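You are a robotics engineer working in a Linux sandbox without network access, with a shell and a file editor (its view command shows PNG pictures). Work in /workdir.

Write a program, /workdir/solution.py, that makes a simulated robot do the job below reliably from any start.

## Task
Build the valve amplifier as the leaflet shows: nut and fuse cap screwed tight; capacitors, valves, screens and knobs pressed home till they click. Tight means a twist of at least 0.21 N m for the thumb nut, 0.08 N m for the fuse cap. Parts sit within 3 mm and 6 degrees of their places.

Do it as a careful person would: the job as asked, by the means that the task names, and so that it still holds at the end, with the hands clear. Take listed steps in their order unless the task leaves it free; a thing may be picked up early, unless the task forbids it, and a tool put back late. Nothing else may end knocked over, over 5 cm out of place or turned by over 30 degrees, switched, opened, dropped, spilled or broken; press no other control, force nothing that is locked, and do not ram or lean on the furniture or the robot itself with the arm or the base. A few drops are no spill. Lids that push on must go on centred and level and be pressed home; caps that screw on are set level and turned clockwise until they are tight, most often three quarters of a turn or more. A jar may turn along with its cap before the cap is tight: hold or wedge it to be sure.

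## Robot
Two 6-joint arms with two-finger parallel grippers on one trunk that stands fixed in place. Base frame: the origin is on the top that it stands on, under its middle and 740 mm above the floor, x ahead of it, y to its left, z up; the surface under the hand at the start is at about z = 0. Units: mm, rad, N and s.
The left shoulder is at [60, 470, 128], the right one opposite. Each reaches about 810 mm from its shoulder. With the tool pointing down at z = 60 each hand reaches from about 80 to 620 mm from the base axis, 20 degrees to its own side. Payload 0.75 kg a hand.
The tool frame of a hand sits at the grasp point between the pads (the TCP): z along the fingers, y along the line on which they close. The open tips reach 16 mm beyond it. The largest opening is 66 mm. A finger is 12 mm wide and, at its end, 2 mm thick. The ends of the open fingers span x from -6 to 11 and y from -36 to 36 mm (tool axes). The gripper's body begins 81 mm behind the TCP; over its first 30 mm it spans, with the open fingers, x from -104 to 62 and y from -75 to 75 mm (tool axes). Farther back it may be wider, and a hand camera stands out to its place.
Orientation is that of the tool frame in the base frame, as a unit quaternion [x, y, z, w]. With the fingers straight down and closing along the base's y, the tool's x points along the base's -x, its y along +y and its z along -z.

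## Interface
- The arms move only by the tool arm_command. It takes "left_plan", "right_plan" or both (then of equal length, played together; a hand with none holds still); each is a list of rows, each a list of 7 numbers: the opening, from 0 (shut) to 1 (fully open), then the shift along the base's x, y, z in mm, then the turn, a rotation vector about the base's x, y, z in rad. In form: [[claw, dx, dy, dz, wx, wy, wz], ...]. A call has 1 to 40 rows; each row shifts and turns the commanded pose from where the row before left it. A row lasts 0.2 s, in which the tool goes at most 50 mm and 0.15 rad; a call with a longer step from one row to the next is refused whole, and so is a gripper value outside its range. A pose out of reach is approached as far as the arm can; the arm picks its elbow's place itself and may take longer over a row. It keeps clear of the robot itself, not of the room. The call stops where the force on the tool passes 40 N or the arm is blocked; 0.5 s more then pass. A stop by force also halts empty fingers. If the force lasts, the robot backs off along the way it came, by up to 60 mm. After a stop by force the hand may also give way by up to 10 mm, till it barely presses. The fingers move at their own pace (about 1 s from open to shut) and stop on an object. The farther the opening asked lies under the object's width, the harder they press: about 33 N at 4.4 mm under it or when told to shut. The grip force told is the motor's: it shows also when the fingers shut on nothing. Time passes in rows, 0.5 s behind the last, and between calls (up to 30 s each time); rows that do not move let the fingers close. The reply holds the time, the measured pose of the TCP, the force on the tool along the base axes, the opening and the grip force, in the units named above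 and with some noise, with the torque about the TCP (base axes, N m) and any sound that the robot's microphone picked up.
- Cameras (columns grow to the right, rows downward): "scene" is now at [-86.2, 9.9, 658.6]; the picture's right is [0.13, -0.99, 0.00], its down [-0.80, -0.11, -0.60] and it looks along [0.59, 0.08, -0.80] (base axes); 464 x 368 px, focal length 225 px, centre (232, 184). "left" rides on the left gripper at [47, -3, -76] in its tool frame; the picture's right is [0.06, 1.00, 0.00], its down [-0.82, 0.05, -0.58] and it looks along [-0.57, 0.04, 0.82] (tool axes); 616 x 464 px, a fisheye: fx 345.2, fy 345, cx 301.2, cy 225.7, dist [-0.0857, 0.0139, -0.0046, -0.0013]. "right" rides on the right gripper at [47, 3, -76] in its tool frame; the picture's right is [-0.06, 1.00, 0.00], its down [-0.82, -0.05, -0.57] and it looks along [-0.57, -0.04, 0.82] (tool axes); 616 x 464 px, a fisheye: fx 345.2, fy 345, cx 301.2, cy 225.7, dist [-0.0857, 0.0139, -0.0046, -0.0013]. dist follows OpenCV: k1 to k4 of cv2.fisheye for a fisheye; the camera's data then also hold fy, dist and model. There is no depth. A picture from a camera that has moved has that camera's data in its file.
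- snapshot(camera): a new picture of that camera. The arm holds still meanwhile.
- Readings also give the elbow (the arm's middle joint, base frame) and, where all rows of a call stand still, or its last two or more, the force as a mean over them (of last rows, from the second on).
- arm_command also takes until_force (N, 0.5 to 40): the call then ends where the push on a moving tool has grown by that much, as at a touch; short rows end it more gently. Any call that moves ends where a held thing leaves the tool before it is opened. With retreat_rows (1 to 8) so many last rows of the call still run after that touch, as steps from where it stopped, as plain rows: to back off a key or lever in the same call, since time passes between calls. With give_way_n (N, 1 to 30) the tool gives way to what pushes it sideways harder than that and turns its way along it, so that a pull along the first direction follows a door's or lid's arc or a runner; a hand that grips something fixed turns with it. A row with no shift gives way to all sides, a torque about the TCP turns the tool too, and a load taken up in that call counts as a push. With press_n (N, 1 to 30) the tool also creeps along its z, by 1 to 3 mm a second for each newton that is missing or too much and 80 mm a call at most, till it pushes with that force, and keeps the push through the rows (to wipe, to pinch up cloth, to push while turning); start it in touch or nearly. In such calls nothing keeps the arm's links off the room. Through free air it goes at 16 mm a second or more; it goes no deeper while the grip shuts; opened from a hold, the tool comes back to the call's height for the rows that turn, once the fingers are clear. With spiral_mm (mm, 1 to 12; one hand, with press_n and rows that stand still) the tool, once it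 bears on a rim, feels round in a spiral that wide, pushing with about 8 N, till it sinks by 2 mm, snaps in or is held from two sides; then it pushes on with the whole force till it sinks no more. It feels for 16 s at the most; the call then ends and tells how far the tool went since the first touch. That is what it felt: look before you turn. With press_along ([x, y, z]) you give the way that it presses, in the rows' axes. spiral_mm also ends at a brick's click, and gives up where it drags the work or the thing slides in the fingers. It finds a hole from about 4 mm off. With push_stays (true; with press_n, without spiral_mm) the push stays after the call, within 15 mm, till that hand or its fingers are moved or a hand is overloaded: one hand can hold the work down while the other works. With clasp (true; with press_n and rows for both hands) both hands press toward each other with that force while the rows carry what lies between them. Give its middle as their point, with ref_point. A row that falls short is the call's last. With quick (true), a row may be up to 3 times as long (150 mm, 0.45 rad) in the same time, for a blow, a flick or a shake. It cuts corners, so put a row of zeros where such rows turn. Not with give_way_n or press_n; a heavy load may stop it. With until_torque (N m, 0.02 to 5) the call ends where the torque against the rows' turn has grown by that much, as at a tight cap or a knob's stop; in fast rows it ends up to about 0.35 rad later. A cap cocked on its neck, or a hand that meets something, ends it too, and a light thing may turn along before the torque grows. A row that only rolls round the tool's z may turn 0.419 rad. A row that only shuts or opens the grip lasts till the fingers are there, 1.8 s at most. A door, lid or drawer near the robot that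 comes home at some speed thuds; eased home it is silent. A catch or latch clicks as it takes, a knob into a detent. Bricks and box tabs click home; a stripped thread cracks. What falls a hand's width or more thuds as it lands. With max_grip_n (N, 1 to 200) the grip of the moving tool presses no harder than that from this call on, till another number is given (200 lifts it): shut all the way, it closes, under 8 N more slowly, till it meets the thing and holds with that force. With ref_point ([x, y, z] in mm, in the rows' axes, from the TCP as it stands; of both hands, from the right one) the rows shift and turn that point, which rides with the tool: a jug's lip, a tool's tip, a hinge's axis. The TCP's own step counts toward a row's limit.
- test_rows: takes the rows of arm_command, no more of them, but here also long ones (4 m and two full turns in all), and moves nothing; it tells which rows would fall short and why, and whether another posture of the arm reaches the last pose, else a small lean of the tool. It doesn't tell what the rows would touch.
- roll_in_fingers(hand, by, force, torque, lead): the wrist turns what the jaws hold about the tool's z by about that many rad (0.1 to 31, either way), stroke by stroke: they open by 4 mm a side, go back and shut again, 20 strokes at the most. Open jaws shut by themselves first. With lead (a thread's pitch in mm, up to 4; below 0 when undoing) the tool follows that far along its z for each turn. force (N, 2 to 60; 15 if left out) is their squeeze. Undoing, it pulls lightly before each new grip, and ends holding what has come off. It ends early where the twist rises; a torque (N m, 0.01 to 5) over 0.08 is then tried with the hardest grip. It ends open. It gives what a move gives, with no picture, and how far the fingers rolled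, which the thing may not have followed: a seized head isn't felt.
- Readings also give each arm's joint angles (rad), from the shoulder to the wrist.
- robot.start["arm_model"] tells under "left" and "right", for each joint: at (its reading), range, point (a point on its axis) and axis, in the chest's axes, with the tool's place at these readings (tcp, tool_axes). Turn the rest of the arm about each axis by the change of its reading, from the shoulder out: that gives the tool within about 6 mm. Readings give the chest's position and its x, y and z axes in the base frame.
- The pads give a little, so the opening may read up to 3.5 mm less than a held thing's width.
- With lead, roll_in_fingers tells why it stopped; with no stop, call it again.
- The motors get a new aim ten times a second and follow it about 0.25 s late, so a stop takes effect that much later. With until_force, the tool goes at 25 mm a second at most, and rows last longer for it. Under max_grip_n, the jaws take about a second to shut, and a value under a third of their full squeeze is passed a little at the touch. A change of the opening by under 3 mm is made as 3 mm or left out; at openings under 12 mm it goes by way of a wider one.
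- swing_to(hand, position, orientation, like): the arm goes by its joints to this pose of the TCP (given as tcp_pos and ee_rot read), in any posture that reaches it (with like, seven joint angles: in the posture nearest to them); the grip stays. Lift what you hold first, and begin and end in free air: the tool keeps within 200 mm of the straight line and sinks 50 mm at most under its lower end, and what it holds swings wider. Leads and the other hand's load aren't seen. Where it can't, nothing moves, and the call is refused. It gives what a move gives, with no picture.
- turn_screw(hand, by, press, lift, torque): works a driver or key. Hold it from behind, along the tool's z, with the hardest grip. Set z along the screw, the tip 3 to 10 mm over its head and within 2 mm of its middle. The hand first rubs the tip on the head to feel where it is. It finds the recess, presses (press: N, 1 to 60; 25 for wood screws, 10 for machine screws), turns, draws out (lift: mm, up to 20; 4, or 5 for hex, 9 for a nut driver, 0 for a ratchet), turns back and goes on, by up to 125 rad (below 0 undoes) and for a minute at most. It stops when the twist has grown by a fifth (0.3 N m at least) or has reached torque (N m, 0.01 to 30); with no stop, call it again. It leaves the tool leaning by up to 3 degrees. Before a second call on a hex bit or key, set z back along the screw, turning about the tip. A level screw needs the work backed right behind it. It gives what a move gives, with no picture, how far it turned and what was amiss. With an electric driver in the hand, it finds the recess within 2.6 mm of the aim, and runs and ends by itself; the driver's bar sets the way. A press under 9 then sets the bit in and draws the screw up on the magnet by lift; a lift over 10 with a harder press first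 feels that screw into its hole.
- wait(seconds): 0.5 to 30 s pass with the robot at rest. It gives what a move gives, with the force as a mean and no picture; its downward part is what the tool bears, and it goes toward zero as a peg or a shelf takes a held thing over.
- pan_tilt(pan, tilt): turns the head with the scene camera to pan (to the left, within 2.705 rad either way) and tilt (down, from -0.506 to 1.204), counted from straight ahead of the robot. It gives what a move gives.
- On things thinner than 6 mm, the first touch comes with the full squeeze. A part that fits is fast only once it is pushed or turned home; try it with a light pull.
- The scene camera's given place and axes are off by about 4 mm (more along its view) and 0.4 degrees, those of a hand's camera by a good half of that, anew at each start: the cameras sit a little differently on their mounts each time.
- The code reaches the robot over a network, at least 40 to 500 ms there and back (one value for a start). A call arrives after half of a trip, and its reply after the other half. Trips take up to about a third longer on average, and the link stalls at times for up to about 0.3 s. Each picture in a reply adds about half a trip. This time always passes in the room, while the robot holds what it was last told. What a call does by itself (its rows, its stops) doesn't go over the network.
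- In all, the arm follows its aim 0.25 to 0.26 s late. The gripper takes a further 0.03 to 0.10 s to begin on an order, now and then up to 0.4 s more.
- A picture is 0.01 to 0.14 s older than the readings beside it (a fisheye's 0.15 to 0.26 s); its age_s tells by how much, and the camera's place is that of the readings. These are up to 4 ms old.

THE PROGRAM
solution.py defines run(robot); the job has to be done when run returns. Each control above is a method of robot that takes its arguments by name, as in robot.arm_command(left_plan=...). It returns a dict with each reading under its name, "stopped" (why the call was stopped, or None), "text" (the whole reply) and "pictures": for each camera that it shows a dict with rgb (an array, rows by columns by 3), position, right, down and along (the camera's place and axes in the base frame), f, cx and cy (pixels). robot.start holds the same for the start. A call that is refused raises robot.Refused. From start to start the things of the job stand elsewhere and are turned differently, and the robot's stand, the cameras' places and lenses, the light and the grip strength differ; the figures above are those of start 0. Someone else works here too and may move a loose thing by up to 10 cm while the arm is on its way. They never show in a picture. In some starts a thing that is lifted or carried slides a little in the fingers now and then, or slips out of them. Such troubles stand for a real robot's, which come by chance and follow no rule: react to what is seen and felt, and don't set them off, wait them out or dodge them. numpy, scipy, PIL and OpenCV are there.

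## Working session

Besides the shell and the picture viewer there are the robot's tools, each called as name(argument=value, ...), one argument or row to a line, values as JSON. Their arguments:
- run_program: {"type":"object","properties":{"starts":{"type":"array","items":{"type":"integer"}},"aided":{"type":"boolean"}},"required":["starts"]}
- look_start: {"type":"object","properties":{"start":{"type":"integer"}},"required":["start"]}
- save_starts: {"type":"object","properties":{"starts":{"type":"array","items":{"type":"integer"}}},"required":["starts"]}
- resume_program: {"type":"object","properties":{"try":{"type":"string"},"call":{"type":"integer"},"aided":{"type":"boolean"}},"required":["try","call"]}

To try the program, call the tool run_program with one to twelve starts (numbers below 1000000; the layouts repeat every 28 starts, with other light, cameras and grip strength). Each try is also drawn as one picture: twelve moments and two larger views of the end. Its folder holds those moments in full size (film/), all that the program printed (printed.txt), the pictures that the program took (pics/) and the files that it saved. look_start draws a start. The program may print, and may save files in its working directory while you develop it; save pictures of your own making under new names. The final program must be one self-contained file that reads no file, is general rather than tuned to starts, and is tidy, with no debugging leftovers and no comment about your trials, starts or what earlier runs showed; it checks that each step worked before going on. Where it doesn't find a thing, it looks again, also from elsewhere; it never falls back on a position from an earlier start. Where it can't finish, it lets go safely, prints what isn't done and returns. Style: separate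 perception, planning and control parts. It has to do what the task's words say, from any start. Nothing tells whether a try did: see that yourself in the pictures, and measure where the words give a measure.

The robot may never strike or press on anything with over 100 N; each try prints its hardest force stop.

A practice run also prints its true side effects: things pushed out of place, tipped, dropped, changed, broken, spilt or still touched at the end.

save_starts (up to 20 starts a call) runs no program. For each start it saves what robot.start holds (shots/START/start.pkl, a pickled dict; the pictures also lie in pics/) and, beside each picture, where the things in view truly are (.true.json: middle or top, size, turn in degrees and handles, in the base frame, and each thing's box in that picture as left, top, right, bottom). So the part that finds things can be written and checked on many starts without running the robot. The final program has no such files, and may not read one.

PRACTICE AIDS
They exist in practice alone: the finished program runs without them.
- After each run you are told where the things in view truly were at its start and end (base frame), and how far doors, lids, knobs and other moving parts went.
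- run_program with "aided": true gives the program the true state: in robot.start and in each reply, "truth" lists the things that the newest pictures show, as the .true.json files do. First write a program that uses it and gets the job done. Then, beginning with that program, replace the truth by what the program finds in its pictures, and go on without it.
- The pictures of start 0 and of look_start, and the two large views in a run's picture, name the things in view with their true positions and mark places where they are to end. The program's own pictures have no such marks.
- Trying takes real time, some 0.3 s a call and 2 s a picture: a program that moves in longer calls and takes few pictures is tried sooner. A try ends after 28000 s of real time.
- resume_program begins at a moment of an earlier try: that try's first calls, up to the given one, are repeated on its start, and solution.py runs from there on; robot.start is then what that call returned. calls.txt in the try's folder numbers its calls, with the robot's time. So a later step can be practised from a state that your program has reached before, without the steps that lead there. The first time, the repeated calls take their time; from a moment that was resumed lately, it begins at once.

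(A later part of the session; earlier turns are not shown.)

```bash
cd /workdir/dev; cat src/27_edges.py src/30_room.py
```

```text
# =====================================================================================================
# Perception: a part's exact pose, from its edges in a close picture
# =====================================================================================================

@lru_cache(maxsize=2)
def edge_field(picture, blur):
    """At each pixel, the doubled angle of the edge there as a vector that is the longer the sharper the edge is."""
    image = cv2.GaussianBlur(np.log(picture.rgb + np.float32(12)), (0, 0), blur)
    dx, dy = (cv2.Sobel(image, -1, *order, scale=blur / 8) for order in ((1, 0), (0, 1)))
    doubled = np.dstack([(dy * dy - dx * dx).sum(-1), -2 * (dx * dy).sum(-1)])
    return doubled / (np.linalg.norm(doubled, axis=-1, keepdims=True) + 0.001) ** 0.75


def outline(kind, eye):
    """Points on the edges that an eye sees of a part, and the edges' directions, all in the part's frame."""
    points, along = [], []
    for height, radius in kind.rims:
        angles = np.linspace(0, 2 * math.pi, 16 + int(2 * radius), endpoint=False)
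        ring = np.c_[np.cos(angles), np.sin(angles), 0 * angles]
        points.append(radius * ring + UP * height)
        along.append(np.cross(UP, ring))
    for low, high, radius in kind.walls:
        heights = np.arange(low + 1, high, 2.5)[:, None]
        for side in (-1, 1) * int(np.hypot(*eye[:2]) > 1.5 * radius):
            points.append(radius * heading(math.atan2(eye[1], eye[0]) + side * math.acos(radius / np.hypot(*eye[:2]))) + UP * heights)
            along.append(UP + 0 * heights)
    if kind.upright:
        centre = UP * (kind.height - kind.radius)
        sight, share = unit(eye - centre), kind.radius / np.linalg.norm(eye - centre)
        ring = np.array([heading(angle) for angle in np.arange(48) * math.pi / 24]) @ [*square_to(sight), sight]
        dome = kind.radius * (share * sight + math.sqrt(1 - share ** 2) * ring)
        points.append(centre + dome[dome[:, 2] > 0])
        along.append(np.cross(sight, ring)[dome[:, 2] > 0])
    points, along = np.concatenate(points), np.concatenate(along)
    rays = points + unit(eye - points) * np.arange(1, 60, 1.0)[:, None, None]
    radii, heights = np.hypot(rays[..., 0], rays[..., 1]), rays[..., 2]
    hidden = np.any([(radii < radius - 0.3) & (low + 0.2 < heights) & (heights < high - 0.2) for low, high, radius in kind.walls], (0, 1))
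    return points[~hidden], along[~hidden]


def fit_edges(picture, kind, frame, motions, pivot):
    """Moves a part's frame till its edges lie on those of the picture; returns it with how sharp they are there.

    The rows of motions are the usual shifts and turns about the pivot; much larger ones need clear evidence.
    """
    def moved(guesses):
        steps = guesses @ motions
        turns = Rotation.from_rotvec(steps[:, 3:]).as_matrix()
        return turns @ frame[:3, :3], pivot + steps[:, :3] + turns @ (frame[:3, 3] - pivot)

    reach = np.abs(motions[:, :3]).sum(1) + np.abs(motions[:, 3:]).sum(1) * kind.height / 2
    pixel = np.linalg.norm(pivot - picture.eye) / picture.focal[0]
    best, random = np.zeros(len(motions)), np.random.default_rng(0)
    for blur, spread in ((2.0, np.linspace(0, 5, 2000)[:, None]), (1.0, np.ones((200, 1)) * np.minimum(2 * pixel / reach, 1))):
        here = pose(*(value[0] for value in moved(best[None])))
        points, along = outline(kind, carry(inverse(here), picture.eye))
        pixels = picture.project(carry(here, points))
        x, y = unit(picture.project(carry(here, points + 0.1 * along)) - pixels).T
        doubled, edges = np.c_[x * x - y * y, 2 * x * y], edge_field(picture, blur)

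        def responses(guesses):
            rots, feet = moved(guesses)
            return (sample(edges, picture.project(points @ np.swapaxes(rots, 1, 2) + feet[:, None])) * doubled).sum(-1)

        best, _ = climb(lambda guesses: responses(guesses).mean(1) - 0.035 * np.log1p((guesses ** 2).sum(1) / 3),
                        best + random.normal(size=(len(spread), len(best))) * spread, np.minimum(blur * pixel / reach, 1.5), 4, 150)
    return pose(*(value[0] for value in moved(best[None]))), float(np.clip(responses(best[None]) / 0.25, -1, 1).mean())


def fit_held(picture, tool, kind, held):
    """Where a part truly sits in the fingers, which may have let it slide or swing a little.

    Glass and the fuse's bright ends show faint edges, which tell little of how deep they sit.
    """
    across, along = (0.5, 0.3) if kind.upright else (0.5, 0.6) if kind is FUSE else (0.7, 1.2)
    motions = np.diag([across, 0.2, along, 0, 0.008, 0])[[0, 1, 2, 4]] @ np.kron(np.eye(2), tool[:3, :3].T)
    frame, sharpness = fit_edges(picture, kind, tool @ held, motions, carry(tool, PAD))
    note('in hand', sharpness, step_between(held, inverse(tool) @ frame) * [1, 1, 1, 57.3, 57.3, 57.3])
    return inverse(tool) @ frame


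# =====================================================================================================
# Planning: clearance, paths and views
# =====================================================================================================

FINGER_BALLS = np.array([(x, y, z, r) for xs, y, z, r in (
    ((-4.5, 7.5), 1.3, 14.5, 1.5), ((-3.5, 7.5), 2.6, 8.0, 2.6), ((-3.0, 7.5), 4.3, 0.0, 4.0), ((-5.0, 8.0), 6.8, -10.0, 6.0),
    ((-7.0, 8.0), 10.5, -24.0, 8.5), ((-10.0, 9.0), 15.0, -40.0, 12.0), ((-15.0, 15.0), 18.0, -60.0, 15.0)) for x in xs])
BODY_BALLS = np.array([(x, y, -91.0, 19.0) for x in (-14, 9) for y in (-60, -30, 0, 30, 60)]
                      + [(50, 0, -83, 13), (33, 0, -86, 10), (-86, -10, -117, 26), (-86, 10, -117, 26), (-50, 0, -120, 22),
                         (-5, 0, -125, 35), (-5, 0, -170, 40), (0, 0, -205, 42)])
NO_BALLS = np.zeros((0, 4))


def hand_balls(gap, load=NO_BALLS):
    """Balls (centre, radius) in the tool frame that fill the hand and what it holds."""
    finger = FINGER_BALLS + [0, gap / 2, 0, 0]
    return np.r_[finger, finger * [1, -1, 1, 1], BODY_BALLS, load]


def ball_centres(tools, balls):
    return balls[:, :3] @ np.swapaxes(tools[..., :3, :3], -1, -2) + tools[..., None, :3, 3]


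def corner_distance(sideways, lengthways):
    """The signed distance from a prism, given those from its outline and from its ends."""
    return np.sqrt(np.maximum(sideways, 0) ** 2 + np.maximum(lengthways, 0) ** 2) + np.minimum(np.maximum(sideways, lengthways), 0)


class Room:
    """What the arms have to keep clear of."""

    CELL = 5.0
    CORNER = np.array([-100.0, -900.0])
    CLUTTER_HEIGHT = 95.0
    ROBOT_POSTS = [(0, 0, 59, 52), (0, 0, 45, 105), (-8, 0, 28, 700), (60, 470, 105, 25), (60, -470, 105, 25),
                   (60, 470, 98, 215), (60, -470, 98, 215)]

    def __init__(self, calibration, leaflet, wall):
        self.calibration, self.leaflet, self.wall = calibration, leaflet, wall
        self.parts, self.filled = [], []
        steps = np.meshgrid(np.arange(180), np.arange(380), [0], indexing="ij")
        self.cells = np.stack(steps, -1)[:, :, 0] * self.CELL + np.r_[self.CORNER, 0]
        self.bare = np.zeros(self.cells.shape[:2], bool)
        self.to_clutter = np.full(self.bare.shape, -50.0, np.float32)

    def update_clutter(self):
        """Whatever place was neither seen bare nor is taken by a known thing may hold someone else's things."""
        self.bare |= self.from_known(self.cells + 8 * UP, self.cylinders()) < 14
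        clutter = cv2.morphologyEx(np.uint8(~self.bare), cv2.MORPH_OPEN, np.ones((3, 3)))
        outside, inside = (cv2.distanceTransform(mask, cv2.DIST_L2, 5) for mask in (1 - clutter, clutter))
        self.to_clutter = (outside - inside) * np.float32(self.CELL)

    @property
    def seated(self):
        return [Part.at(seat.kind, seat.frame(self.calibration.chassis, seat.home)) for seat in self.filled]

    def loose(self, kind):
        return [part for part in self.parts if payload(part).kind is kind]

    def cylinders(self, without=None):
        """Rows of middle, axis, radius and half height for the robot's posts, the chassis's fittings and the parts."""
        fittings = ([(*BOLT, 3, BOLT_TOP), (*FUSE_HOLDER, 7, HOLDER_TOP)] + [(*at, 3, SHAFT_TOP) for at in DIALS.values()]
                    + [(x, y, r + 1, RIM_TOP) for x, y, *_, r in (*VALVE_RINGS.values(), *CLIP_RINGS.values())])
        rows = [(x, y, top / 2, *UP, r, top / 2) for x, y, r, top in self.ROBOT_POSTS]
        rows += [(*carry(self.calibration.chassis, [x, y, top / 2]), *UP, r, top / 2) for x, y, r, top in fittings]
        rows += [row for part in (*self.parts, *self.seated) if part is not without for row in part.cylinders()]
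        return np.array(rows)

    def from_furniture(self, points):
        """Distances from the chassis's box, the wall and the leaflet: a leaning board on a base, propped up from behind."""
        box = np.abs(carry(inverse(self.calibration.chassis), points)) - [*DECK_HALF, DECK]
        x, y, z = np.moveaxis(carry(inverse(self.leaflet), points), -1, 0)
        before, over = z * math.sin(LEAFLET_LEAN) - x * math.cos(LEAFLET_LEAN), z - LEAFLET_SIZE[1] * math.cos(LEAFLET_LEAN)
        beside, wedge = np.abs(y) - LEAFLET_SIZE[0] / 2, np.maximum(before, over)
        return np.min([corner_distance(corner_distance(box[..., 0], box[..., 1]), box[..., 2]),
                       corner_distance(beside, np.maximum(wedge, np.minimum(-before - 12, z - 8))),
                       corner_distance(beside + 35, wedge), self.wall - points[..., 0]], 0)

    def from_clutter(self, points):
        sideways = sample(self.to_clutter, ((points[..., :2] - self.CORNER) / self.CELL)[..., ::-1], -50)
        return corner_distance(sideways, points[..., 2] - self.CLUTTER_HEIGHT)

    def from_known(self, points, cylinders):
        if points.size > 30000:
            return np.concatenate([self.from_known(half, cylinders) for half in np.array_split(points.reshape(-1, 3), 2)]).reshape(points.shape[:-1])
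        flat, cylinders = points.reshape(-1, 3).astype(np.float32), cylinders.astype(np.float32)
        middles, axes = cylinders[:, :3], cylinders[:, 3:6]
        along = flat @ axes.T - (middles * axes).sum(1)
        squared = (flat ** 2).sum(1)[:, None] - 2 * flat @ middles.T + (middles ** 2).sum(1) - along ** 2
        near = corner_distance(np.sqrt(np.maximum(squared, 0)) - cylinders[:, 6], np.abs(along) - cylinders[:, 7]).min(1)
        return np.minimum(near, self.from_furniture(flat)).reshape(points.shape[:-1])

    def distances(self, points, cylinders):
        """How far points lie from the nearest thing that stands on the table."""
        return np.minimum(self.from_known(points, cylinders), self.from_clutter(points))

    def clearances(self, tools, balls, cylinders):
        """For each tool pose and each ball, its clearance from things and its height over the table."""
        centres = ball_centres(tools, balls)
        return self.distances(centres, cylinders) - balls[:, 3], centres[..., 2] - balls[:, 3]

    def least_clearance(self, tools, balls, cylinders):
        return np.minimum(*self.clearances(tools, balls, cylinders)).min(-1)

    def in_work_area(self, points):
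        """Which points lie over the part of the table where this job's things can be."""
        free = [np.hypot(points[..., 0] - x, points[..., 1] - y) > radius for x, y, radius, _ in self.ROBOT_POSTS]
        return (np.all(free, 0) & (np.abs(points[..., 0] - 360) < 360) & (self.from_furniture(points) > 0)
                & (np.abs(carry(inverse(self.leaflet), points)[..., 1]) < 570))

    def hidden(self, eye, points):
        """Which points the chassis or the leaflet hide from an eye."""
        steps = (eye - points)[..., None, :] * np.array([0.03, 0.07, 0.12, 0.2, 0.3, 0.45, 0.6, 0.8])[:, None]
        return (self.from_furniture(points[..., None, :] + steps) < 0).any(-1)


def travel_time(start, end):
    """Roughly how many seconds a move between two postures takes."""
    change = np.abs(end - start)
    return np.maximum(2.0 * change[..., :3].max(-1), 1.4 * change[..., 3:].max(-1))


def transit(room, arm, start, end, balls, margin):
    """Postures that lead from one to another, with the arm raised no more than needed to keep clear on the way."""
    share = np.linspace(0, 1, 5 + int(6 * travel_time(start, end)))
    cylinders, best = room.cylinders(), None
    for lift, ramp in [(0.0, 1)] + [(lift, ramp) for lift in (0.08, 0.16, 0.25, 0.35, 0.5, 0.7) for ramp in (0.3, 0.1)]:
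        hump = np.sin(np.clip(np.minimum(share, 1 - share) / ramp, 0, 1) * math.pi / 2)
        progress = np.clip(1.2 * share - 0.1, 0, 1) if ramp == 0.1 else share
        path = start + progress[:, None] * (end - start) + hump[:, None] * lift * np.array([0, -1, 0.3, 0, 0.4, 0])
        path = np.clip(path, np.minimum(arm.LOW + 0.1, np.minimum(start, end)), np.maximum(arm.HIGH - 0.1, np.maximum(start, end)))
        tools = np.array([arm.forward(q) for q in path])
        clear = room.least_clearance(tools, balls, cylinders)
        from_ends = [np.linalg.norm(tools[:, :3, 3] - tools[i, :3, 3], axis=1) for i in (0, -1)]
        wanted = np.minimum(margin, np.minimum(clear[0] + 0.2 * from_ends[0], clear[-1] + 0.2 * from_ends[1]) - 2)
        lack = (wanted - clear).max()
        if best is None or lack < best[0] - 1:
            best = lack, path
        if lack <= 0:
            break
    return best[1][1:]


class ViewPlanner:
    """Picks the hand-camera views that tell most about the arms' errors or about the unseen table."""

    def __init__(self, room, side, template):
        self.room, self.side, self.template = room, side, template
        arm, mount = room.calibration.arms[side], room.calibration.mount(side)
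        random = np.random.default_rng(0)
        tools = np.array([pose(rotation(heading(towards) * lean) @ hand_turn(out * arm.sign + math.pi + spin),
                               arm.shoulder * [1, 1, 0] + heading(out * arm.sign) * far + UP * height)
                          for out, far, height, spin, towards, lean in random.uniform(
                              [-1.55, 170, 160, -2.2, 0, 0], [0.5, 640, 250, 2.2, 2 * math.pi, 0.85], (3500, 6))])
        x, y, z = carry(inverse(room.leaflet), tools[:, :3, 3]).T
        self.tools = tools[(arm.ease(tools) > 0) & (np.abs(y) < 560) & (x < z * math.tan(LEAFLET_LEAN) - 110)]
        self.postures, self.cameras = arm.solve(self.tools), self.tools @ mount
        self.unused = np.ones(len(self.tools), bool)
        self.refresh()

    def refresh(self, load=NO_BALLS):
        self.clear = self.room.least_clearance(self.tools, hand_balls(MAX_GAP, load), self.room.cylinders())

    def sight(self, points, farthest):
        """Which views see which points from near and steeply enough."""
        rows = []
        for cameras in np.array_split(self.cameras, 20):
            rays = points - cameras[:, None, :3, 3]
            distance = np.linalg.norm(rays, axis=-1)
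            free = sample(self.template.margin, self.template.pixels(rays @ cameras[:, :3, :3]), 1) == 0
            rows.append(free & (distance < farthest) & (rays[..., 2] < -0.55 * distance))
        return np.concatenate(rows)

    def choose(self, gains, now, least_clear):
        value = np.where(self.unused & (self.clear > least_clear), gains / (4 + travel_time(now, self.postures)), -1)
        index = value.argmax()
        self.unused[index] = False
        return index if value[index] > 0 else None

    def for_calibration(self, now):
        model = self.room.calibration
        rings = MARKS.points[MARKS.kinds != MARKS.BORDER][::12]
        share = self.sight(carry(model.chassis, np.r_[rings, MARKS.points[MARKS.owners == "edge"][::5]]), 520).mean(1)
        if sum(sighting[0] == self.side for sighting in model.sightings) < 2:
            return self.choose(share ** 4 * (share > 0.2), now, 55)
        gains = np.zeros(len(share))
        for i in np.flatnonzero(share > min(0.4, 0.6 * share.max())):
            gains[i] = model.worth(self.side, self.postures[i]) ** 2
        return self.choose(gains, now, 35)

    def for_table(self, cover, now):
        gains = cover.sum(1)
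        return self.choose(gains * (gains >= 6), now, 35)

    def coverage(self, points):
        """Which views show which points of the table well."""
        sight = self.sight(points, 400)
        views, spots = np.nonzero(sight & (self.room.from_furniture(points) < 90))
        sight[views, spots] = ~self.room.hidden(self.cameras[views, :3, 3], points[spots])
        return sight


def lookouts_around_origin():
    """Tool poses, leaning every way, whose camera has the origin in free view between or behind the open fingers."""
    leans = [np.zeros(3)] + [heading(k * math.pi / 4) * lean for lean in (0.3, 0.55) for k in range(8)]
    turns = [rotation(lean) @ hand_turn(k * math.pi / 12) for lean in leans for k in range(24)]
    return np.array([pose(turn, -turn @ spot) for turn in turns for spot in ((-15, 0, 95), (-45, 0, 90), (-75, 0, 75), (-20, 0, 140))])


LOOKOUTS = lookouts_around_origin()


def lookout(room, side, part, stance, tried):
    """A tool pose near the stance for a close look at a part, from another side than the tried eyes; None if there is none.

    A lying capacitor or screen has to show an end, which tells its way round; any other part is looked at from above.
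    """
    arm, tools = room.calibration.arms[side], shifted(LOOKOUTS, part.middle)
    tools = tools[arm.ease(tools) > 0]
    if not len(tools):
        return None
    eyes = (tools @ room.calibration.mount(side))[:, :3, 3]
    sights = unit(eyes - part.middle)
    costs = travel_time(arm.solve(stance), arm.solve(tools)) + 0.03 * np.maximum(np.linalg.norm(eyes - part.middle, axis=1) - 200, 0)
    if part.state == LYING and part.kind in TUBES:
        facing = np.abs(sights @ part.axis)
        costs += 20 * np.maximum(0.64 - facing, 0) + 10 * np.maximum(0.7 - sights[:, 2], 0)
    else:
        costs += 15 * np.maximum(0.9 - sights[:, 2], 0)
    for eye in tried:
        costs += 15 * np.maximum(0.5 - np.linalg.norm(sights - unit(eye - part.middle), axis=1), 0)
    best = np.argsort(costs)[:400]
    clear = room.least_clearance(tools[best], hand_balls(MAX_GAP), room.cylinders())
    ends = part.foot + np.array([[0], [part.kind.height]]) * part.axis
    rays = ends[:, None] + (eyes[best, None, None] - ends[:, None]) * np.linspace(0.08, 0.7, 9)[:, None]
    in_view = room.from_known(rays, room.cylinders(without=part)).min((1, 2))
    costs = np.where(clear > 12, costs[best] + 0.3 * np.maximum(28 - clear, 0) + 0.4 * np.clip(6 - in_view, 0, 12), np.inf)
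    return tools[best[costs.argmin()]] if np.isfinite(costs.min()) else None
```

```bash
cd /workdir/dev; cat src/32_moves.py src/10_geometry.py
```

```text
# =====================================================================================================
# Planning: grips, and the way of a part to its seat
# =====================================================================================================

# For each kind: the width that the fingers meet, the height of their tips in a grip from above, and that of a slanted grip.
HOLDS = {TRANSFORMER: (58, 6, 15), DISC: (21.6, 4.8, 8), NUT: (28, 3.5, 7), FUSE: (6.3, 20, 25), FUSE_CAP: (22, 9, 15),
         CAPACITOR: (30, 20, 28), SCREEN: (29, 25, 31), GREEN_VALVE: (20, 19, 30), RED_VALVE: (26, 29, 38),
         BLACK_VALVE: (31, 40, 47), RED_KNOB: (23, 7, 11), BLUE_KNOB: (23, 7, 11), YELLOW_KNOB: (23, 7, 11)}
UPRIGHT_SLANTS, REACHING_SLANTS = (0, 10, -10, 20, -20, 28, -28), (35, 42)
RAISING_SLANTS = (36, 43, 50, -48, -55, -61)
RELAYING_SLANTS = (75, -75, 90, -90, 105, -105, 128, -128, 142, -142)
SPINS = np.array([pose(rotation(UP * angle)) for angle in np.arange(48) * math.pi / 24])


class Grip:
    """How a part sits in the fingers: they close across its axis, and slant by so many degrees from it."""

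    def __init__(self, kind, slant):
        self.kind, self.slant = kind, slant
        self.width, tips, height = HOLDS[kind]
        turn = hand_turn(0, math.radians(slant))
        place = -turn @ (PAD * [kind not in (NUT, FUSE_CAP), 1, 1])
        corners = place + TIP * turn[:, 2] + TIP_EDGES[:, None] * turn[:, 0]
        if slant in UPRIGHT_SLANTS + REACHING_SLANTS:
            place[2] += tips - corners[:, 2].min()
        else:
            beyond = max((np.sign(slant) * corners[:, 0]).max() - kind.radius + 2.5, 0)
            place += [-np.sign(slant) * beyond, 0, height]
        self.tool = pose(turn, place)

    @property
    def load(self):
        """Balls in the tool frame that fill the part."""
        kind = self.kind
        heights = np.linspace(0.3 * min(kind.radius, kind.height), kind.height - 0.3 * min(kind.radius, kind.height), 4)
        if kind.height > 1.5 * kind.radius:
            centres, radius = heights[:, None] * UP, kind.radius
        else:
            radius = kind.height / 2 + 1
            centres = (kind.radius - radius + 2) * SPINS[::6, :3, 0] + UP * kind.height / 2
        return np.c_[carry(inverse(self.tool), centres), np.full(len(centres), radius)]


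def lowest_tip(tool):
    """The height of the lowest corner of the fingertips."""
    return tool[2, 3] + TIP * tool[2, 2] + (TIP_EDGES * tool[2, 0]).min()


def payload(part):
    """What the fingers take of a find."""
    return Part(FUSE, part.foot + UP * FUSE_IN_STAND, UP) if part.kind is FUSE_STAND else part


def aligned(tool, held, foot, axis):
    """The pose near that of the tool which puts the part held in it on this foot and axis."""
    frame = tool @ held
    return nudged(frame, np.r_[foot - frame[:3, 3], turn_between(frame[:3, 2], axis)]) @ inverse(held)


def free_roll(room, arm, tool):
    """The angles of the last joint between which the hand can roll from this pose: back first, then forth."""
    angles = np.arange(-60, 61) * 0.1
    tools = tool @ np.array([pose(rotation(UP * angle)) for angle in angles])
    spin = arm.solve(tool)[5] - arm.sign * angles
    free = (room.least_clearance(tools, BODY_BALLS, room.cylinders()) > 10) & (np.abs(spin) < 2.75)
    return spin[60 - np.argmin(np.r_[free[59::-1], False])], spin[60 + np.argmin(np.r_[free[61:], False])]


@dataclass
class Stance:
    """Where a hand stands to take or leave a part, and how far it opens there."""

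    tool: np.ndarray
    opening: float


@dataclass
class Move:
    """One carry of a part, to its seat or to a stop on the table."""

    side: str
    grip: Grip
    take: Stance
    leave: Stance
    stop: Part
    cost: float


class MovePlanner:
    """Finds the safest chain of carries from where a part is to its seat, with stops on the table to change the grip or the hand."""

    HOVER, STOP_COST = 50.0, 14.0

    def __init__(self, room, part, seat, shunned, favoured=None):
        """Grips (side, slant) that have failed are shunned, and the hand that has just looked at the part is favoured."""
        self.room, self.seat, self.shunned, self.favoured = room, seat, shunned, favoured
        self.part = payload(part)
        self.fitting_slants = (0,) if seat.way == SCREW else UPRIGHT_SLANTS + REACHING_SLANTS * (seat.kind is FUSE)
        self.cylinders = room.cylinders(without=part)

    def finger_costs(self, tools, grip):
        """For each tool pose, the cost and size of the opening that best keeps the fingers off the neighbours."""
        openings, costs = np.minimum(grip.width + np.array([16, 10, 6]), MAX_GAP), []
        for opening, extra in zip(openings, (0, 1, 3)):
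            things, table = self.room.clearances(tools, hand_balls(opening)[:2 * len(FINGER_BALLS)], self.cylinders)
            near = things.min(-1)
            costs.append(np.where((near > -3) & (table.min(-1) > 1), extra + 0.5 * np.maximum(4 - near, 0) ** 2, np.inf))
        return np.min(costs, 0), openings[np.argmin(costs, 0)]

    def view_costs(self, tools):
        """Costs for the hand's camera looking out over the chassis's edge and not across its deck."""
        seen = carry(inverse(self.room.calibration.chassis), tools[:, :3, 3] - 90 * tools[:, :3, 0])
        return np.clip((np.abs(seen[:, :2]) - DECK_HALF).max(1) / 12, 0, 4)

    def rate(self, arm, grip, frames, rise, in_the_open=False, at_seat=False):
        """For each frame of the part, the cost of the best stance, its tool pose and its opening."""
        tools = frames[:, None] @ SPINS[::4 if in_the_open else 1] @ grip.tool
        roll = np.abs(tools[..., 2, 1])
        usable = (tools[..., 2, 2] < (-0.55 if grip.slant > 0 else -0.45)) & (roll < (0.01 if in_the_open else 0.51))
        ease = np.full(usable.shape, -1.0)
        ease[usable] = np.minimum(arm.ease(tools[usable]), arm.ease(shifted(tools[usable], UP * rise)) + 0.05)
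        usable = ease > (0 if in_the_open else -0.1)
        costs, openings = np.full(usable.shape, np.inf), np.full(usable.shape, min(grip.width + 24, MAX_GAP), float)
        if usable.any():
            q, chosen, ease, roll = arm.solve(tools[usable]), tools[usable], ease[usable], roll[usable]
            raised = ball_centres(chosen, BODY_BALLS) + UP * rise * np.array([0.5, 1.0])[:, None, None, None]
            body = np.minimum(self.room.least_clearance(chosen, BODY_BALLS, self.cylinders),
                              (self.room.from_furniture(raised) - BODY_BALLS[:, 3]).min((0, 2)))
            costs[usable] = (np.where(body > 1, 0.04 * np.maximum(22 - body, 0) ** 2 + 12 * np.maximum(7 - body, 0), np.inf)
                             + 25 * np.maximum(0.25 - ease, 0) + 300 * np.maximum(-ease, 0) + 40 * roll ** 2 + 5 * roll
                             + np.abs(q) @ [0, 0, 0, 0.5, 0, 0.4] + 4 * np.maximum(0.8 - q[:, 4], 0))
            if not in_the_open:
                extra, openings[usable] = self.finger_costs(chosen, grip)
                costs[usable] += extra + at_seat * self.view_costs(chosen)
        best = np.arange(len(frames)), costs.argmin(1)
        return costs[best], tools[best], openings[best]

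    def stops(self, count, lying):
        """Poses of the part at free places of the table that lie near its way."""
        spots = self.room.cells[::8, ::8].reshape(-1, 3)
        spots = spots[self.room.in_work_area(spots)]
        kind = self.part.kind
        free = self.room.distances(spots + UP * 10, self.cylinders) - (kind.height / 2 if lying else kind.radius)
        target = self.seat.frame(self.room.calibration.chassis, 0)[:3, 3]
        detour = np.linalg.norm(spots - self.part.middle, axis=1) + np.linalg.norm(spots - target, axis=1)
        order = np.argsort(detour + 6 * np.maximum(60 - free, 0))
        order = order[free[order] > 22][:count]
        extras = 0.004 * detour[order] + 0.1 * np.maximum(50 - free[order], 0)
        if not lying:
            return [Part(kind, spot, UP) for spot in spots[order]], extras
        axes = SPINS[::6, :3, 0]
        return ([Part(kind, spot + UP * kind.radius - axis * kind.height / 2, axis) for spot in spots[order] for axis in axes],
                np.repeat(extras, len(axes)))

    def search(self, slants, stops, extras):
        """The first carry of the cheapest chain over these stops, or None."""
        start, end = self.part.frame, self.seat.frame(self.room.calibration.chassis, self.seat.home)
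        between = np.array([stop.frame for stop in stops]).reshape(-1, 4, 4)
        holds, rated = [(side, Grip(self.part.kind, slant)) for side in SIDES for slant in slants], []
        for side, grip in holds:
            arm = self.room.calibration.arms[side]
            here = self.rate(arm, grip, start[None], self.HOVER + 15 * bool(self.part.seat))
            there = self.rate(arm, grip, end[None], self.seat.clear - self.seat.home + 15, at_seat=True)
            here[0][0] += 12 * self.shunned.count((side, grip.slant)) + 4 * (self.favoured not in (side, None))
            there[0][0] += 0.004 * grip.slant ** 2 + 0.25 * abs(grip.slant)
            if grip.slant not in self.fitting_slants:
                there[0][0] = np.inf
            rated.append([np.concatenate(v) for v in zip(here, there, self.rate(arm, grip, between, self.HOVER, True))])
        costs = np.array([cost for cost, _, _ in rated])
        to_go = np.r_[np.inf, 0.0, np.full(len(stops), np.inf)]
        for _ in range(3):
            onward = (costs + to_go).min(1)
            to_go[2:] = (costs[:, 2:] + onward[:, None]).min(0) + self.STOP_COST + extras
        totals = costs[:, :1] + costs + to_go
        hold, node = np.unravel_index(totals.argmin(), totals.shape)
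        if not np.isfinite(totals[hold, node]):
            return None
        take, leave = (Stance(rated[hold][1][i], rated[hold][2][i]) for i in (0, node))
        return Move(*holds[hold], take, leave, stops[node - 2] if node > 1 else None, totals[hold, node])

    def plan(self):
        """The next carry, or None if no hand gets at the part."""
        best = self.search(self.fitting_slants, [], np.zeros(0))
        if (best is None or best.cost > 1.5 * self.STOP_COST) and self.part.kind is not FUSE:
            best = self.search(UPRIGHT_SLANTS + RAISING_SLANTS, *self.stops(90, False))
        if best is None or best.cost > 3.5 * self.STOP_COST:
            (standing, a), (lying, b) = self.stops(40, False), self.stops(25, True)
            wider = self.search(UPRIGHT_SLANTS + RAISING_SLANTS + RELAYING_SLANTS, standing + lying, np.r_[a, b])
            best = min(filter(None, (best, wider)), key=lambda move: move.cost, default=None)
        return best

    def refuge(self, move):
        """A free place on the table where the part can be stood with the grip of this carry, and the stance there."""
        stops, extras = self.stops(90, False)
        frames = np.array([stop.frame for stop in stops]).reshape(-1, 4, 4)
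        costs, tools, openings = self.rate(self.room.calibration.arms[move.side], move.grip, frames, self.HOVER, True)
        if not np.isfinite(costs).any():
            return self.part, move.take
        best = (costs + extras).argmin()
        return stops[best], Stance(tools[best], openings[best])


# =====================================================================================================
# Geometry
# =====================================================================================================

UP = np.array([0.0, 0.0, 1.0])


def unit(v):
    return v / np.maximum(np.linalg.norm(v, axis=-1, keepdims=True), 1e-12)


def heading(angle):
    return np.array([math.cos(angle), math.sin(angle), 0.0])


def rotation(vector):
    return cv2.Rodrigues(np.asarray(vector, float))[0]


def rotation_vector(matrix):
    return Rotation.from_matrix(matrix).as_rotvec()


def turn_between(a, b):
    """The rotation vector that takes the unit vector a to the unit vector b."""
    axis = np.cross(a, b)
    return unit(axis) * math.atan2(np.linalg.norm(axis), a @ b)


def pose(rot=None, place=(0, 0, 0)):
    result = np.eye(4)
    if rot is not None:
        result[:3, :3] = rot
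    result[:3, 3] = place
    return result


def inverse(frame):
    return pose(frame[:3, :3].T, -frame[:3, :3].T @ frame[:3, 3])


def carry(frame, points):
    return np.asarray(points, float) @ frame[:3, :3].T + frame[:3, 3]


def nudged(frame, step):
    """The frame shifted by step[:3] and turned about its own origin by step[3:], both in the outer axes."""
    return pose(rotation(step[3:]) @ frame[:3, :3], frame[:3, 3] + step[:3])


def shifted(frames, shift):
    result = frames.copy()
    result[..., :3, 3] += shift
    return result


def step_between(start, end):
    return np.r_[end[:3, 3] - start[:3, 3], rotation_vector(end[:3, :3] @ start[:3, :3].T)]


def square_to(axis):
    """Two unit vectors at right angles to the axis and to each other."""
    first = unit(np.cross(axis, [1.0, 0, 0] if abs(axis[2]) > 0.7 else UP))
    return first, np.cross(axis, first)


def hand_turn(azimuth, lean=0.0):
    """Tool axes with the fingers down, the camera's side towards the azimuth, the tips leant that way."""
    side = heading(azimuth)
    x = side * math.cos(lean) + UP * math.sin(lean)
    z = side * math.sin(lean) - UP * math.cos(lean)
    return np.column_stack([x, np.cross(z, x), z])


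class Kinematics:
    """An arm of ideal build: its six joint angles and its tool pose."""

    UPPER_ARM = (59.55, 300.0)
    FOREARM = 300.0
    HAND = 199.7
    LOW = np.array([-3.05, -1.81, 0.035, -3.05, -1.83, -3.05])
    HIGH = np.array([3.05, 1.22, 3.10, 3.05, 2.199, 3.05])
    FLANGE = np.array([[0, 0, 1.0], [0, 1, 0], [-1, 0, 0]])

    def __init__(self, side):
        self.sign = 1 if side == "left" else -1
        self.shoulder = np.array([60.0, 470.0 * self.sign, 128.0])

    def chain(self, q):
        """The tool pose, with a point on each joint's axis and the axes."""
        s = self.sign
        axes = np.array([[0, 0, -s], [0, 1, 0], [0, 1, 0], [-s, 0, 0], [0, 1, 0], [-s, 0, 0]], float)
        links = ([0, 0, 0], [self.UPPER_ARM[0], 0, self.UPPER_ARM[1]], [self.FOREARM, 0, 0],
                 [0, 0, 0], [0, 0, 0], [self.HAND, 0, 0])
        rot, place, points = np.eye(3), self.shoulder, np.zeros((6, 3))
        for i, angle in enumerate(q - np.array([0, 0, math.pi / 2, 0, 0, 0])):
            turn = rotation(axes[i] * angle)
            points[i], axes[i] = place, rot @ axes[i]
            rot = rot @ turn
            place = place + rot @ links[i]
        return pose(rot @ self.FLANGE, place), points, axes

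    def forward(self, q):
        return self.chain(q)[0]

    def refine(self, q, place):
        """Sharpens coarse joint readings by the finer reading of the tool's place."""
        tool, points, axes = self.chain(q)
        slopes = np.cross(axes, tool[:3, 3] - points)
        return q + slopes @ np.linalg.solve(slopes.T @ slopes + 150 ** 2 * np.eye(3), place - tool[:3, 3])

    def wrist(self, tools):
        return tools[..., :3, 3] - self.HAND * tools[..., :3, 2] - self.shoulder

    def solve(self, tools):
        """The joint angles for tool poses, elbow up and wrist unflipped; NaN where they are too far."""
        x, y, z = np.moveaxis(self.wrist(tools), -1, 0)
        upper, span = math.hypot(*self.UPPER_ARM), np.sqrt(x * x + y * y + z * z)
        span = np.where((100 < span) & (span < upper + self.FOREARM), span, np.nan)
        bend, azimuth = math.atan2(*self.UPPER_ARM), np.arctan2(y, x)
        q2 = np.arctan2(np.hypot(x, y), z) - np.arccos((upper ** 2 + span ** 2 - self.FOREARM ** 2) / (2 * upper * span)) - bend
        q3 = math.pi - np.arccos((upper ** 2 + self.FOREARM ** 2 - span ** 2) / (2 * upper * self.FOREARM)) + bend
        c, s, level, rise = np.cos(azimuth), np.sin(azimuth), np.sin(q2 + q3), np.cos(q2 + q3)
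        forearm = np.array([[c * level, s * level, rise], [-s, c, 0 * c], [-c * rise, -s * rise, level]])
        m = np.moveaxis(forearm, (0, 1), (-2, -1)) @ tools[..., :3, :3] @ self.FLANGE.T
        roll, spin = np.arctan2(m[..., 1, 0], -m[..., 2, 0]), np.arctan2(m[..., 0, 1], m[..., 0, 2])
        pitch = np.arccos(np.clip(m[..., 0, 0], -1, 1))
        return np.stack([-self.sign * azimuth, q2, q3, -self.sign * roll, pitch, -self.sign * spin], -1)

    def ease(self, tools):
        """How many rad the poses leave to spare from every limit and from a straight wrist or elbow; below 0: too few."""
        q, wrist = self.solve(tools), self.wrist(tools)
        spare = np.minimum(q - self.LOW - [0.17, 0.17, 0.46, 0.17, 2.18, 0.17], self.HIGH - q - [0.17, 0.1, 0.1, 0.17, 0.12, 0.17])
        return np.nan_to_num(np.minimum(spare.min(-1), np.hypot(wrist[..., 0], wrist[..., 1]) / 110 - 1), nan=-1.0)

    def weight_torques(self, tool, points, axes):
        """What the links' weight asks of each joint, in N m."""
        masses = ((0.3 * points[1] + 0.7 * points[2], 0.79, 2), (0.6 * points[2] + 0.4 * points[4], 0.74, 3),
                  (0.55 * points[4] + 0.45 * tool[:3, 3], 0.75, 6))
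        torques = np.zeros(6)
        for place, mass, joints in masses:
            arm = (place - points[:joints]) * 9.81e-3 * mass
            torques[:joints] += axes[:joints, 1] * arm[:, 0] - axes[:joints, 0] * arm[:, 1]
        return torques
```

```bash
cd /workdir/dev; cat src/40_hand.py src/70_build.py
```

```text
# =====================================================================================================
# Control: one hand
# =====================================================================================================

class Trouble(Exception):
    """Something has not worked out."""


class Hand:
    """Moves one arm in calibrated coordinates and keeps its latest readings."""

    ROW_SHIFT, ROW_TURN, ROW_SWING = 45.0, 0.14, 0.13
    PLAY, PLAY_PER_LOAD = np.radians([0.12, 0.28, 0.33, 0.13, 0.15, 0.18]), np.radians([0, 0.08, 0, 0, 0, 0])
    STIFFNESS = np.array([43.0, 265.0, 227.0, 78.0, 37.0, 10.4]) * 1000    # N mm per rad
    BEARING = 7.0    # N; more than friction feigns

    def __init__(self, rig, side):
        self.rig, self.side = rig, side
        self.model = rig.calibration
        self.arm = self.model.arms[side]
        self.take_readings(rig.robot.start)
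        self.aim, self.strain = self.read_pose, np.zeros(6)
        self.claw, self.load, self.balance = 1.0, NO_BALLS, 1.0

    def take_readings(self, reply):
        side = self.side
        rough = np.array(reply[side + "_joint angles"], float)[[0, 1, 3, 4, 5, 6]]
        self.joints = self.arm.refine(rough, np.array(reply[side + "_tcp_pos"], float))
        self.read_pose = self.arm.forward(self.joints)
        self.force = np.array(reply[side + "_ft_force"], float)
        self.gap = float(reply[side + "_finger_gap"])

    @property
    def tool(self):
        """The true pose of the tool."""
        return self.model.tool(self.side, self.joints)

    @property
    def posture(self):
        return self.model.true_joints(self.side, self.joints)

    @property
    def play(self):
        """How far friction makes each joint lag behind its command; the shoulder lags the more, the more it bears."""
        return self.PLAY + self.PLAY_PER_LOAD * np.abs(self.arm.weight_torques(*self.arm.chain(self.joints)))

    @property
    def parking(self):
        return pose(hand_turn(math.pi), self.arm.shoulder + [220, 0, 130])

    def against_weight(self, joints):
        """The joint command under which the arm's weight lets it hang at these readings."""
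        return joints - 850 * self.arm.weight_torques(*self.arm.chain(joints)) / self.STIFFNESS

    def command(self, tool):
        """The commanded pose that truly brings the tool to this pose, friction aside."""
        joints = self.arm.solve(tool)
        if np.isnan(joints).any():
            return tool @ inverse(self.tool) @ self.aim
        return self.arm.forward(self.against_weight(self.model.read_joints(self.side, joints)))

    def find_aim(self):
        """Works out where the command stands from how the arm hangs at rest, unless it bears on something."""
        if self.force[2] < self.BEARING:
            self.aim = self.arm.forward(self.against_weight(self.joints) + self.strain)

    def rows_through(self, poses, pace=1.0):
        """Rows that start gently and lead from the first of these commanded poses through the others."""
        steps = np.array([step_between(a, b) for a, b in zip(poses, poses[1:])])
        swings = np.nan_to_num(np.abs(np.diff(self.arm.solve(np.array(poses))[:, 1:3], axis=0))).max(1)
        lengths = np.max([np.linalg.norm(steps[:, :3], axis=1) / self.ROW_SHIFT,
                          np.linalg.norm(steps[:, 3:], axis=1) / self.ROW_TURN, swings / self.ROW_SWING], 0) + 1e-9
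        ends = np.cumsum(lengths)
        marks = np.cumsum(np.minimum(0.35 * np.arange(1, ends[-1] / pace + 4), pace))
        marks = marks[:np.searchsorted(marks, ends[-1]) + 1]
        rows, here = [], poses[0]
        for mark in marks * ends[-1] / marks[-1]:
            i = min(np.searchsorted(ends, mark), len(steps) - 1)
            there = nudged(poses[i], steps[i] * (1 - (ends[i] - mark) / lengths[i]))
            rows.append(np.r_[self.claw, step_between(here, there)])
            here = there
        return rows

    def roll_rows(self, angle, step=ROW_TURN):
        """Rows that turn the tool about its own axis, clockwise as seen from behind."""
        count = math.ceil(abs(angle) / step + 1e-9)
        return [np.r_[self.claw, 0, 0, 0, self.aim[:3, 2] * angle / count]] * count

    def rows_down(self, depth, speed):
        return self.rows_through([self.aim, shifted(self.aim, -UP * depth)], speed / 5 / self.ROW_SHIFT)

    def still(self, count):
        return [np.r_[self.claw, np.zeros(6)]] * count

    def send(self, rows, **options):
        """Plays the rows; tells why they were stopped, if they were."""
        while rows:
            now, rows = rows[:40], rows[40:]
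            reply = self.rig.call("arm_command", **{self.side + "_plan": [row.tolist() for row in now]}, **options)
            aims, play = [self.aim], self.play
            for row in now:
                aims.append(nudged(aims[-1], row[1:]))
            for change in np.nan_to_num(np.diff(self.arm.solve(np.array(aims)), axis=0)):
                self.strain = np.clip(self.strain + change, -play, play)
            self.aim = aims[-1]
            if "row's line" in reply["text"]:
                way = unit(step_between(aims[0], aims[-1])[:3])
                self.aim = shifted(self.aim, way * (step_between(self.aim, self.read_pose)[:3] @ way))
                break
            if reply["stopped"] or "out of reach" in reply["text"]:
                self.aim, self.strain = self.read_pose, np.zeros(6)
                break
        if "left the tool" in reply["text"] and not self.rig.latched:
            raise Trouble("the part has slipped out of the fingers")
        return reply["stopped"]

    def go(self, goal, speed=60.0, rest=2, push=0.0, **options):
        """Goes straight to a goal, first taking up the play of the joints that turn back.

        The joints are soft: with a push, in N straight down, the command leads by just what they give under it.
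        """
        wanted, pace = self.command(goal), speed / 5 / self.ROW_SHIFT
        joints = self.arm.solve(wanted)
        if np.isnan(joints + self.arm.solve(self.aim)).any():
            return self.send(self.rows_through([self.aim, wanted], pace) + self.still(rest), **options)
        _, points, axes = self.arm.chain(self.posture)
        give = np.cross(axes, goal[:3, 3] - points) @ (-UP * push) / self.STIFFNESS
        change = joints + give - self.against_weight(self.joints)
        slack = (np.sign(change) * self.play - self.strain) * np.minimum(np.abs(change) / self.play, 1)
        taut = self.arm.forward(self.arm.solve(self.aim) + slack)
        end = self.arm.forward(joints + give + self.strain + slack)
        return self.send(self.rows_through([self.aim, taut]) + self.rows_through([taut, end], pace) + self.still(rest), **options)

    def correct(self, goal, speed=60.0, rest=2, **options):
        """Goes to a goal from rest in free air, allowing for how far the arm now hangs off its command."""
        self.find_aim()
        return self.go(goal, speed, rest, **options)

    def settle(self, goal, sideways, upwards):
        """Corrects in free air until the tool is within so many mm of the goal, or comes no nearer."""
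        for _ in range(5):
            miss = step_between(self.tool, goal)
            if np.hypot(*miss[:2]) < sideways and abs(miss[2]) < upwards and np.linalg.norm(miss[3:]) < 0.02:
                break
            self.correct(shifted(goal, -UP * miss[2] * (abs(miss[2]) < upwards)))
        note('   settled', _, step_between(self.tool, goal)[:3], np.degrees(step_between(self.tool, goal)[3:]))
        miss = step_between(self.tool, goal)
        if np.hypot(*miss[:2]) > sideways + 4 or abs(miss[2]) > upwards + 12:
            raise Trouble(f"the {self.side} hand does not get where it is to be")

    def make_up(self, goal, speed):
        """Goes on down, in short steps, by what the arm has fallen short of a goal; tells whether it bears on something."""
        for _ in range(4):
            short = self.tool[2, 3] - goal[2, 3]
            if short < 1.5 or self.force[2] > self.BEARING:
                break
            self.send(self.rows_down(min(short, 4), speed) + self.still(2))
            if self.tool[2, 3] - goal[2, 3] > short - 0.5 and self.force[2] > self.BEARING - 2:
                return True
        return self.force[2] > self.BEARING

    def rise(self, height, speed=90.0):
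        """Goes straight up, as far as the arm reaches."""
        heights = [h for h in np.arange(height, 10, -5) if self.arm.ease(shifted(self.tool, UP * h)) > -0.1]
        self.go(shifted(self.tool, UP * max(heights, default=10)), speed, 0)

    def touch_down(self, depth):
        """Lowers the tool slowly, by at most so many mm, till it meets something."""
        self.send(self.rows_down(depth, 15), until_force=self.BEARING)

    def roll_to(self, spin):
        """The roll that takes the last joint to this angle."""
        return self.arm.sign * (self.posture[5] - spin)

    def twist(self, angle, step, torque):
        """Rolls clockwise by at most this angle; tells whether it has met this torque."""
        return "torque grew" in (self.send(self.roll_rows(angle, step), until_torque=torque) or "")

    def open_to(self, gap):
        self.claw = min(gap / MAX_GAP, 1.0)
        self.send(self.still(2))

    def shut(self):
        self.claw = 0.0
        self.send(self.still(3))

    def travel(self, goal, *then, rest=0):
        """Goes to a posture on a clear path and straight on through further tool poses; if stopped, more warily."""
        balls = hand_balls(max(self.gap, self.claw * MAX_GAP), self.load)
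        for margin, pace in ((22, 1.0), (45, 0.6), (70, 0.4)):
            path = transit(self.rig.room, self.arm, self.posture, goal, balls, margin)
            self.find_aim()
            poses = [self.command(tool) for tool in (*map(self.arm.forward, path), *then)]
            stopped = self.send(self.rows_through([self.aim] + poses, pace) + self.still(rest))
            if not stopped and np.linalg.norm(self.aim[:3, 3] - poses[-1][:3, 3]) < 15:
                return
            note('TRAVEL STOP', margin)
            self.rise(25, 50.0)
        raise Trouble(f"the {self.side} arm finds no free way")

    def come_over(self, tool, height):
        """Travels to a tool pose by way of one above it."""
        heights = [h for h in np.linspace(height, 0, 5) if self.arm.ease(shifted(tool, UP * h)) > -0.1]
        goal = self.arm.solve(shifted(tool, UP * max(heights, default=0)))
        if np.isnan(goal).any():
            raise Trouble(f"the {self.side} arm does not reach that far")
        self.travel(goal, tool, rest=2)

    def park(self):
        if np.linalg.norm(self.tool[:3, 3] - self.parking[:3, 3]) > 40:
            self.travel(self.arm.solve(self.parking))

    def look(self):
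        picture = Picture(self.rig.call("snapshot", camera=self.side)["pictures"][self.side], self.balance)
        picture.taken = self.side, self.joints, self.gap
        self.rig.place(picture)
        return picture


class Rig:
    """The robot: its calibration, its hands, its head and its ear."""

    def __init__(self, robot):
        self.robot = robot
        self.calibration = Calibration()
        self.room, self.latched = None, False
        self.hands = {side: Hand(self, side) for side in SIDES}

    def call(self, control, **arguments):
        try:
            reply = getattr(self.robot, control)(**arguments)
        except self.robot.Refused as refusal:
            raise Trouble(f"the robot refuses: {refusal}") from refusal
        for side, hand in self.hands.items():
            if side + "_tcp_pos" in reply:
                hand.take_readings(reply)
        sounds = str(reply.get("heard"))
        latest = max(("snap", "click", "pop"), key=sounds.rfind)
        if latest in sounds:
            self.latched = latest != "pop"
        return reply

    def use(self, side):
        """That hand, with the other one out of its way."""
        for other, hand in self.hands.items():
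            if other != side:
                hand.park()
        return self.hands[side]

    def place(self, picture):
        """Gives a hand camera's picture its pose by the present calibration."""
        side, joints, gap = picture.taken
        tool = self.calibration.tool(side, joints)
        picture.place = tool @ self.calibration.mount(side)
        picture.block_fingers(tool, gap)

    def overview(self):
        data = self.call("snapshot", camera="scene")["pictures"]["scene"]
        table = np.stack(np.meshgrid(np.arange(100, 420, 8.0), np.arange(-420, 420, 8.0), [0]), -1).reshape(-1, 3)
        return Picture(data, white_balance(Picture(data), table))


# =====================================================================================================
# The job
# =====================================================================================================

class Builder:
    """Works through the leaflet's steps, in their order."""

    MOST_CARRIES, MOST_TROUBLES, SPARE_FITTINGS = 14, 6, 3

    def __init__(self, robot):
        self.rig = Rig(robot)
        self.scout = Scout(self.rig)

    def choose(self, seat, near, shunned):
        """The part for a seat with its next carry: one that stands loose in a seat, or else the nearest that a hand gets at."""
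        room = self.rig.room
        if not room.loose(seat.kind):
            self.scout.search(seat.kind, near, Scout.EVERYWHERE)
        loose = sorted(room.loose(seat.kind), key=lambda part: np.linalg.norm(part.middle - near))
        for part in [part for part in loose if part.seat] or loose:
            move = MovePlanner(room, part, seat, shunned).plan()
            if move:
                return part, move
        room.parts = [part for part in room.parts if part.seat or part not in loose]
        raise Trouble(f"no {seat.kind.name} is to be seen where a hand gets at it")

    def confirm(self, part, move, seat, shunned):
        """The part as seen from close by with the hand that is to take it, and the carry planned anew for that."""
        for _ in range(3):
            side, part = move.side, self.scout.inspect(part, move)
            move = MovePlanner(self.rig.room, part, seat, shunned, side).plan()
            if move is None:
                raise Trouble(f"no hand gets at the {seat.kind.name}")
            if move.side == side:
                break
        return part, move

    def do(self, seat):
        """Brings a part to a seat and tells whether it got fast there; after a trouble it starts over, with another grip."""
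        near, shunned, troubles = seat.frame(self.rig.calibration.chassis, 0)[:3, 3], [], []
        for _ in range(self.MOST_CARRIES):
            move = job = None
            try:
                part, move = self.choose(seat, near, shunned)
                near = part.middle
                if not part.seat:
                    part, move = self.confirm(part, move, seat, shunned)
                note('plan', move.side, move.grip.slant, float(move.cost), move.take.opening - move.grip.width, part.middle, part.axis, '->', move.stop and (move.stop.middle, move.stop.state))
                job = (Carry if move.stop else Fitting)(self.scout, part, move, seat)
                job.take()
                job.deliver()
                if not move.stop:
                    return seat in self.rig.room.filled
                near = move.stop.middle
            except Trouble as trouble:
                note('TROUBLE', trouble)
                note('picture', job and job.hand.look() and 'trouble')
                troubles.append(trouble)
                if move and (job or part in self.rig.room.parts):
                    shunned.append((move.side, move.grip.slant))
                if job:
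                    job.back_out()
                if len(troubles) == self.MOST_TROUBLES or (job and job.in_seat):
                    raise
        raise Trouble(f"the {seat.kind.name} does not get to its place")

    def fill_one(self, seats):
        """Fills one of these seats of one kind and tells which: a part that does not click in one is moved on to the next."""
        for seat in islice(cycle(seats), len(seats) + self.SPARE_FITTINGS):
            note('=====', seat.name)
            if self.do(seat):
                return seat
        raise Trouble(f"the {seats[0].kind.name} does not click home")

    def build(self):
        undone = list(STEPS)
        try:
            self.scout.survey()
            note('stock', len(self.rig.room.parts))
            while undone:
                undone.remove(self.fill_one([seat for seat in undone if seat.kind is undone[0].kind]))
            print("The amplifier is built.")
        except Trouble as trouble:
            note('GIVEN UP', trouble)
            print(f"Stopped, since {trouble}. Not done: {', '.join(seat.name for seat in undone)}.")
        for hand in self.rig.hands.values():
            with suppress(Trouble):
                if self.rig.room:
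                    hand.park()


def run(robot):
    Builder(robot).build()
```

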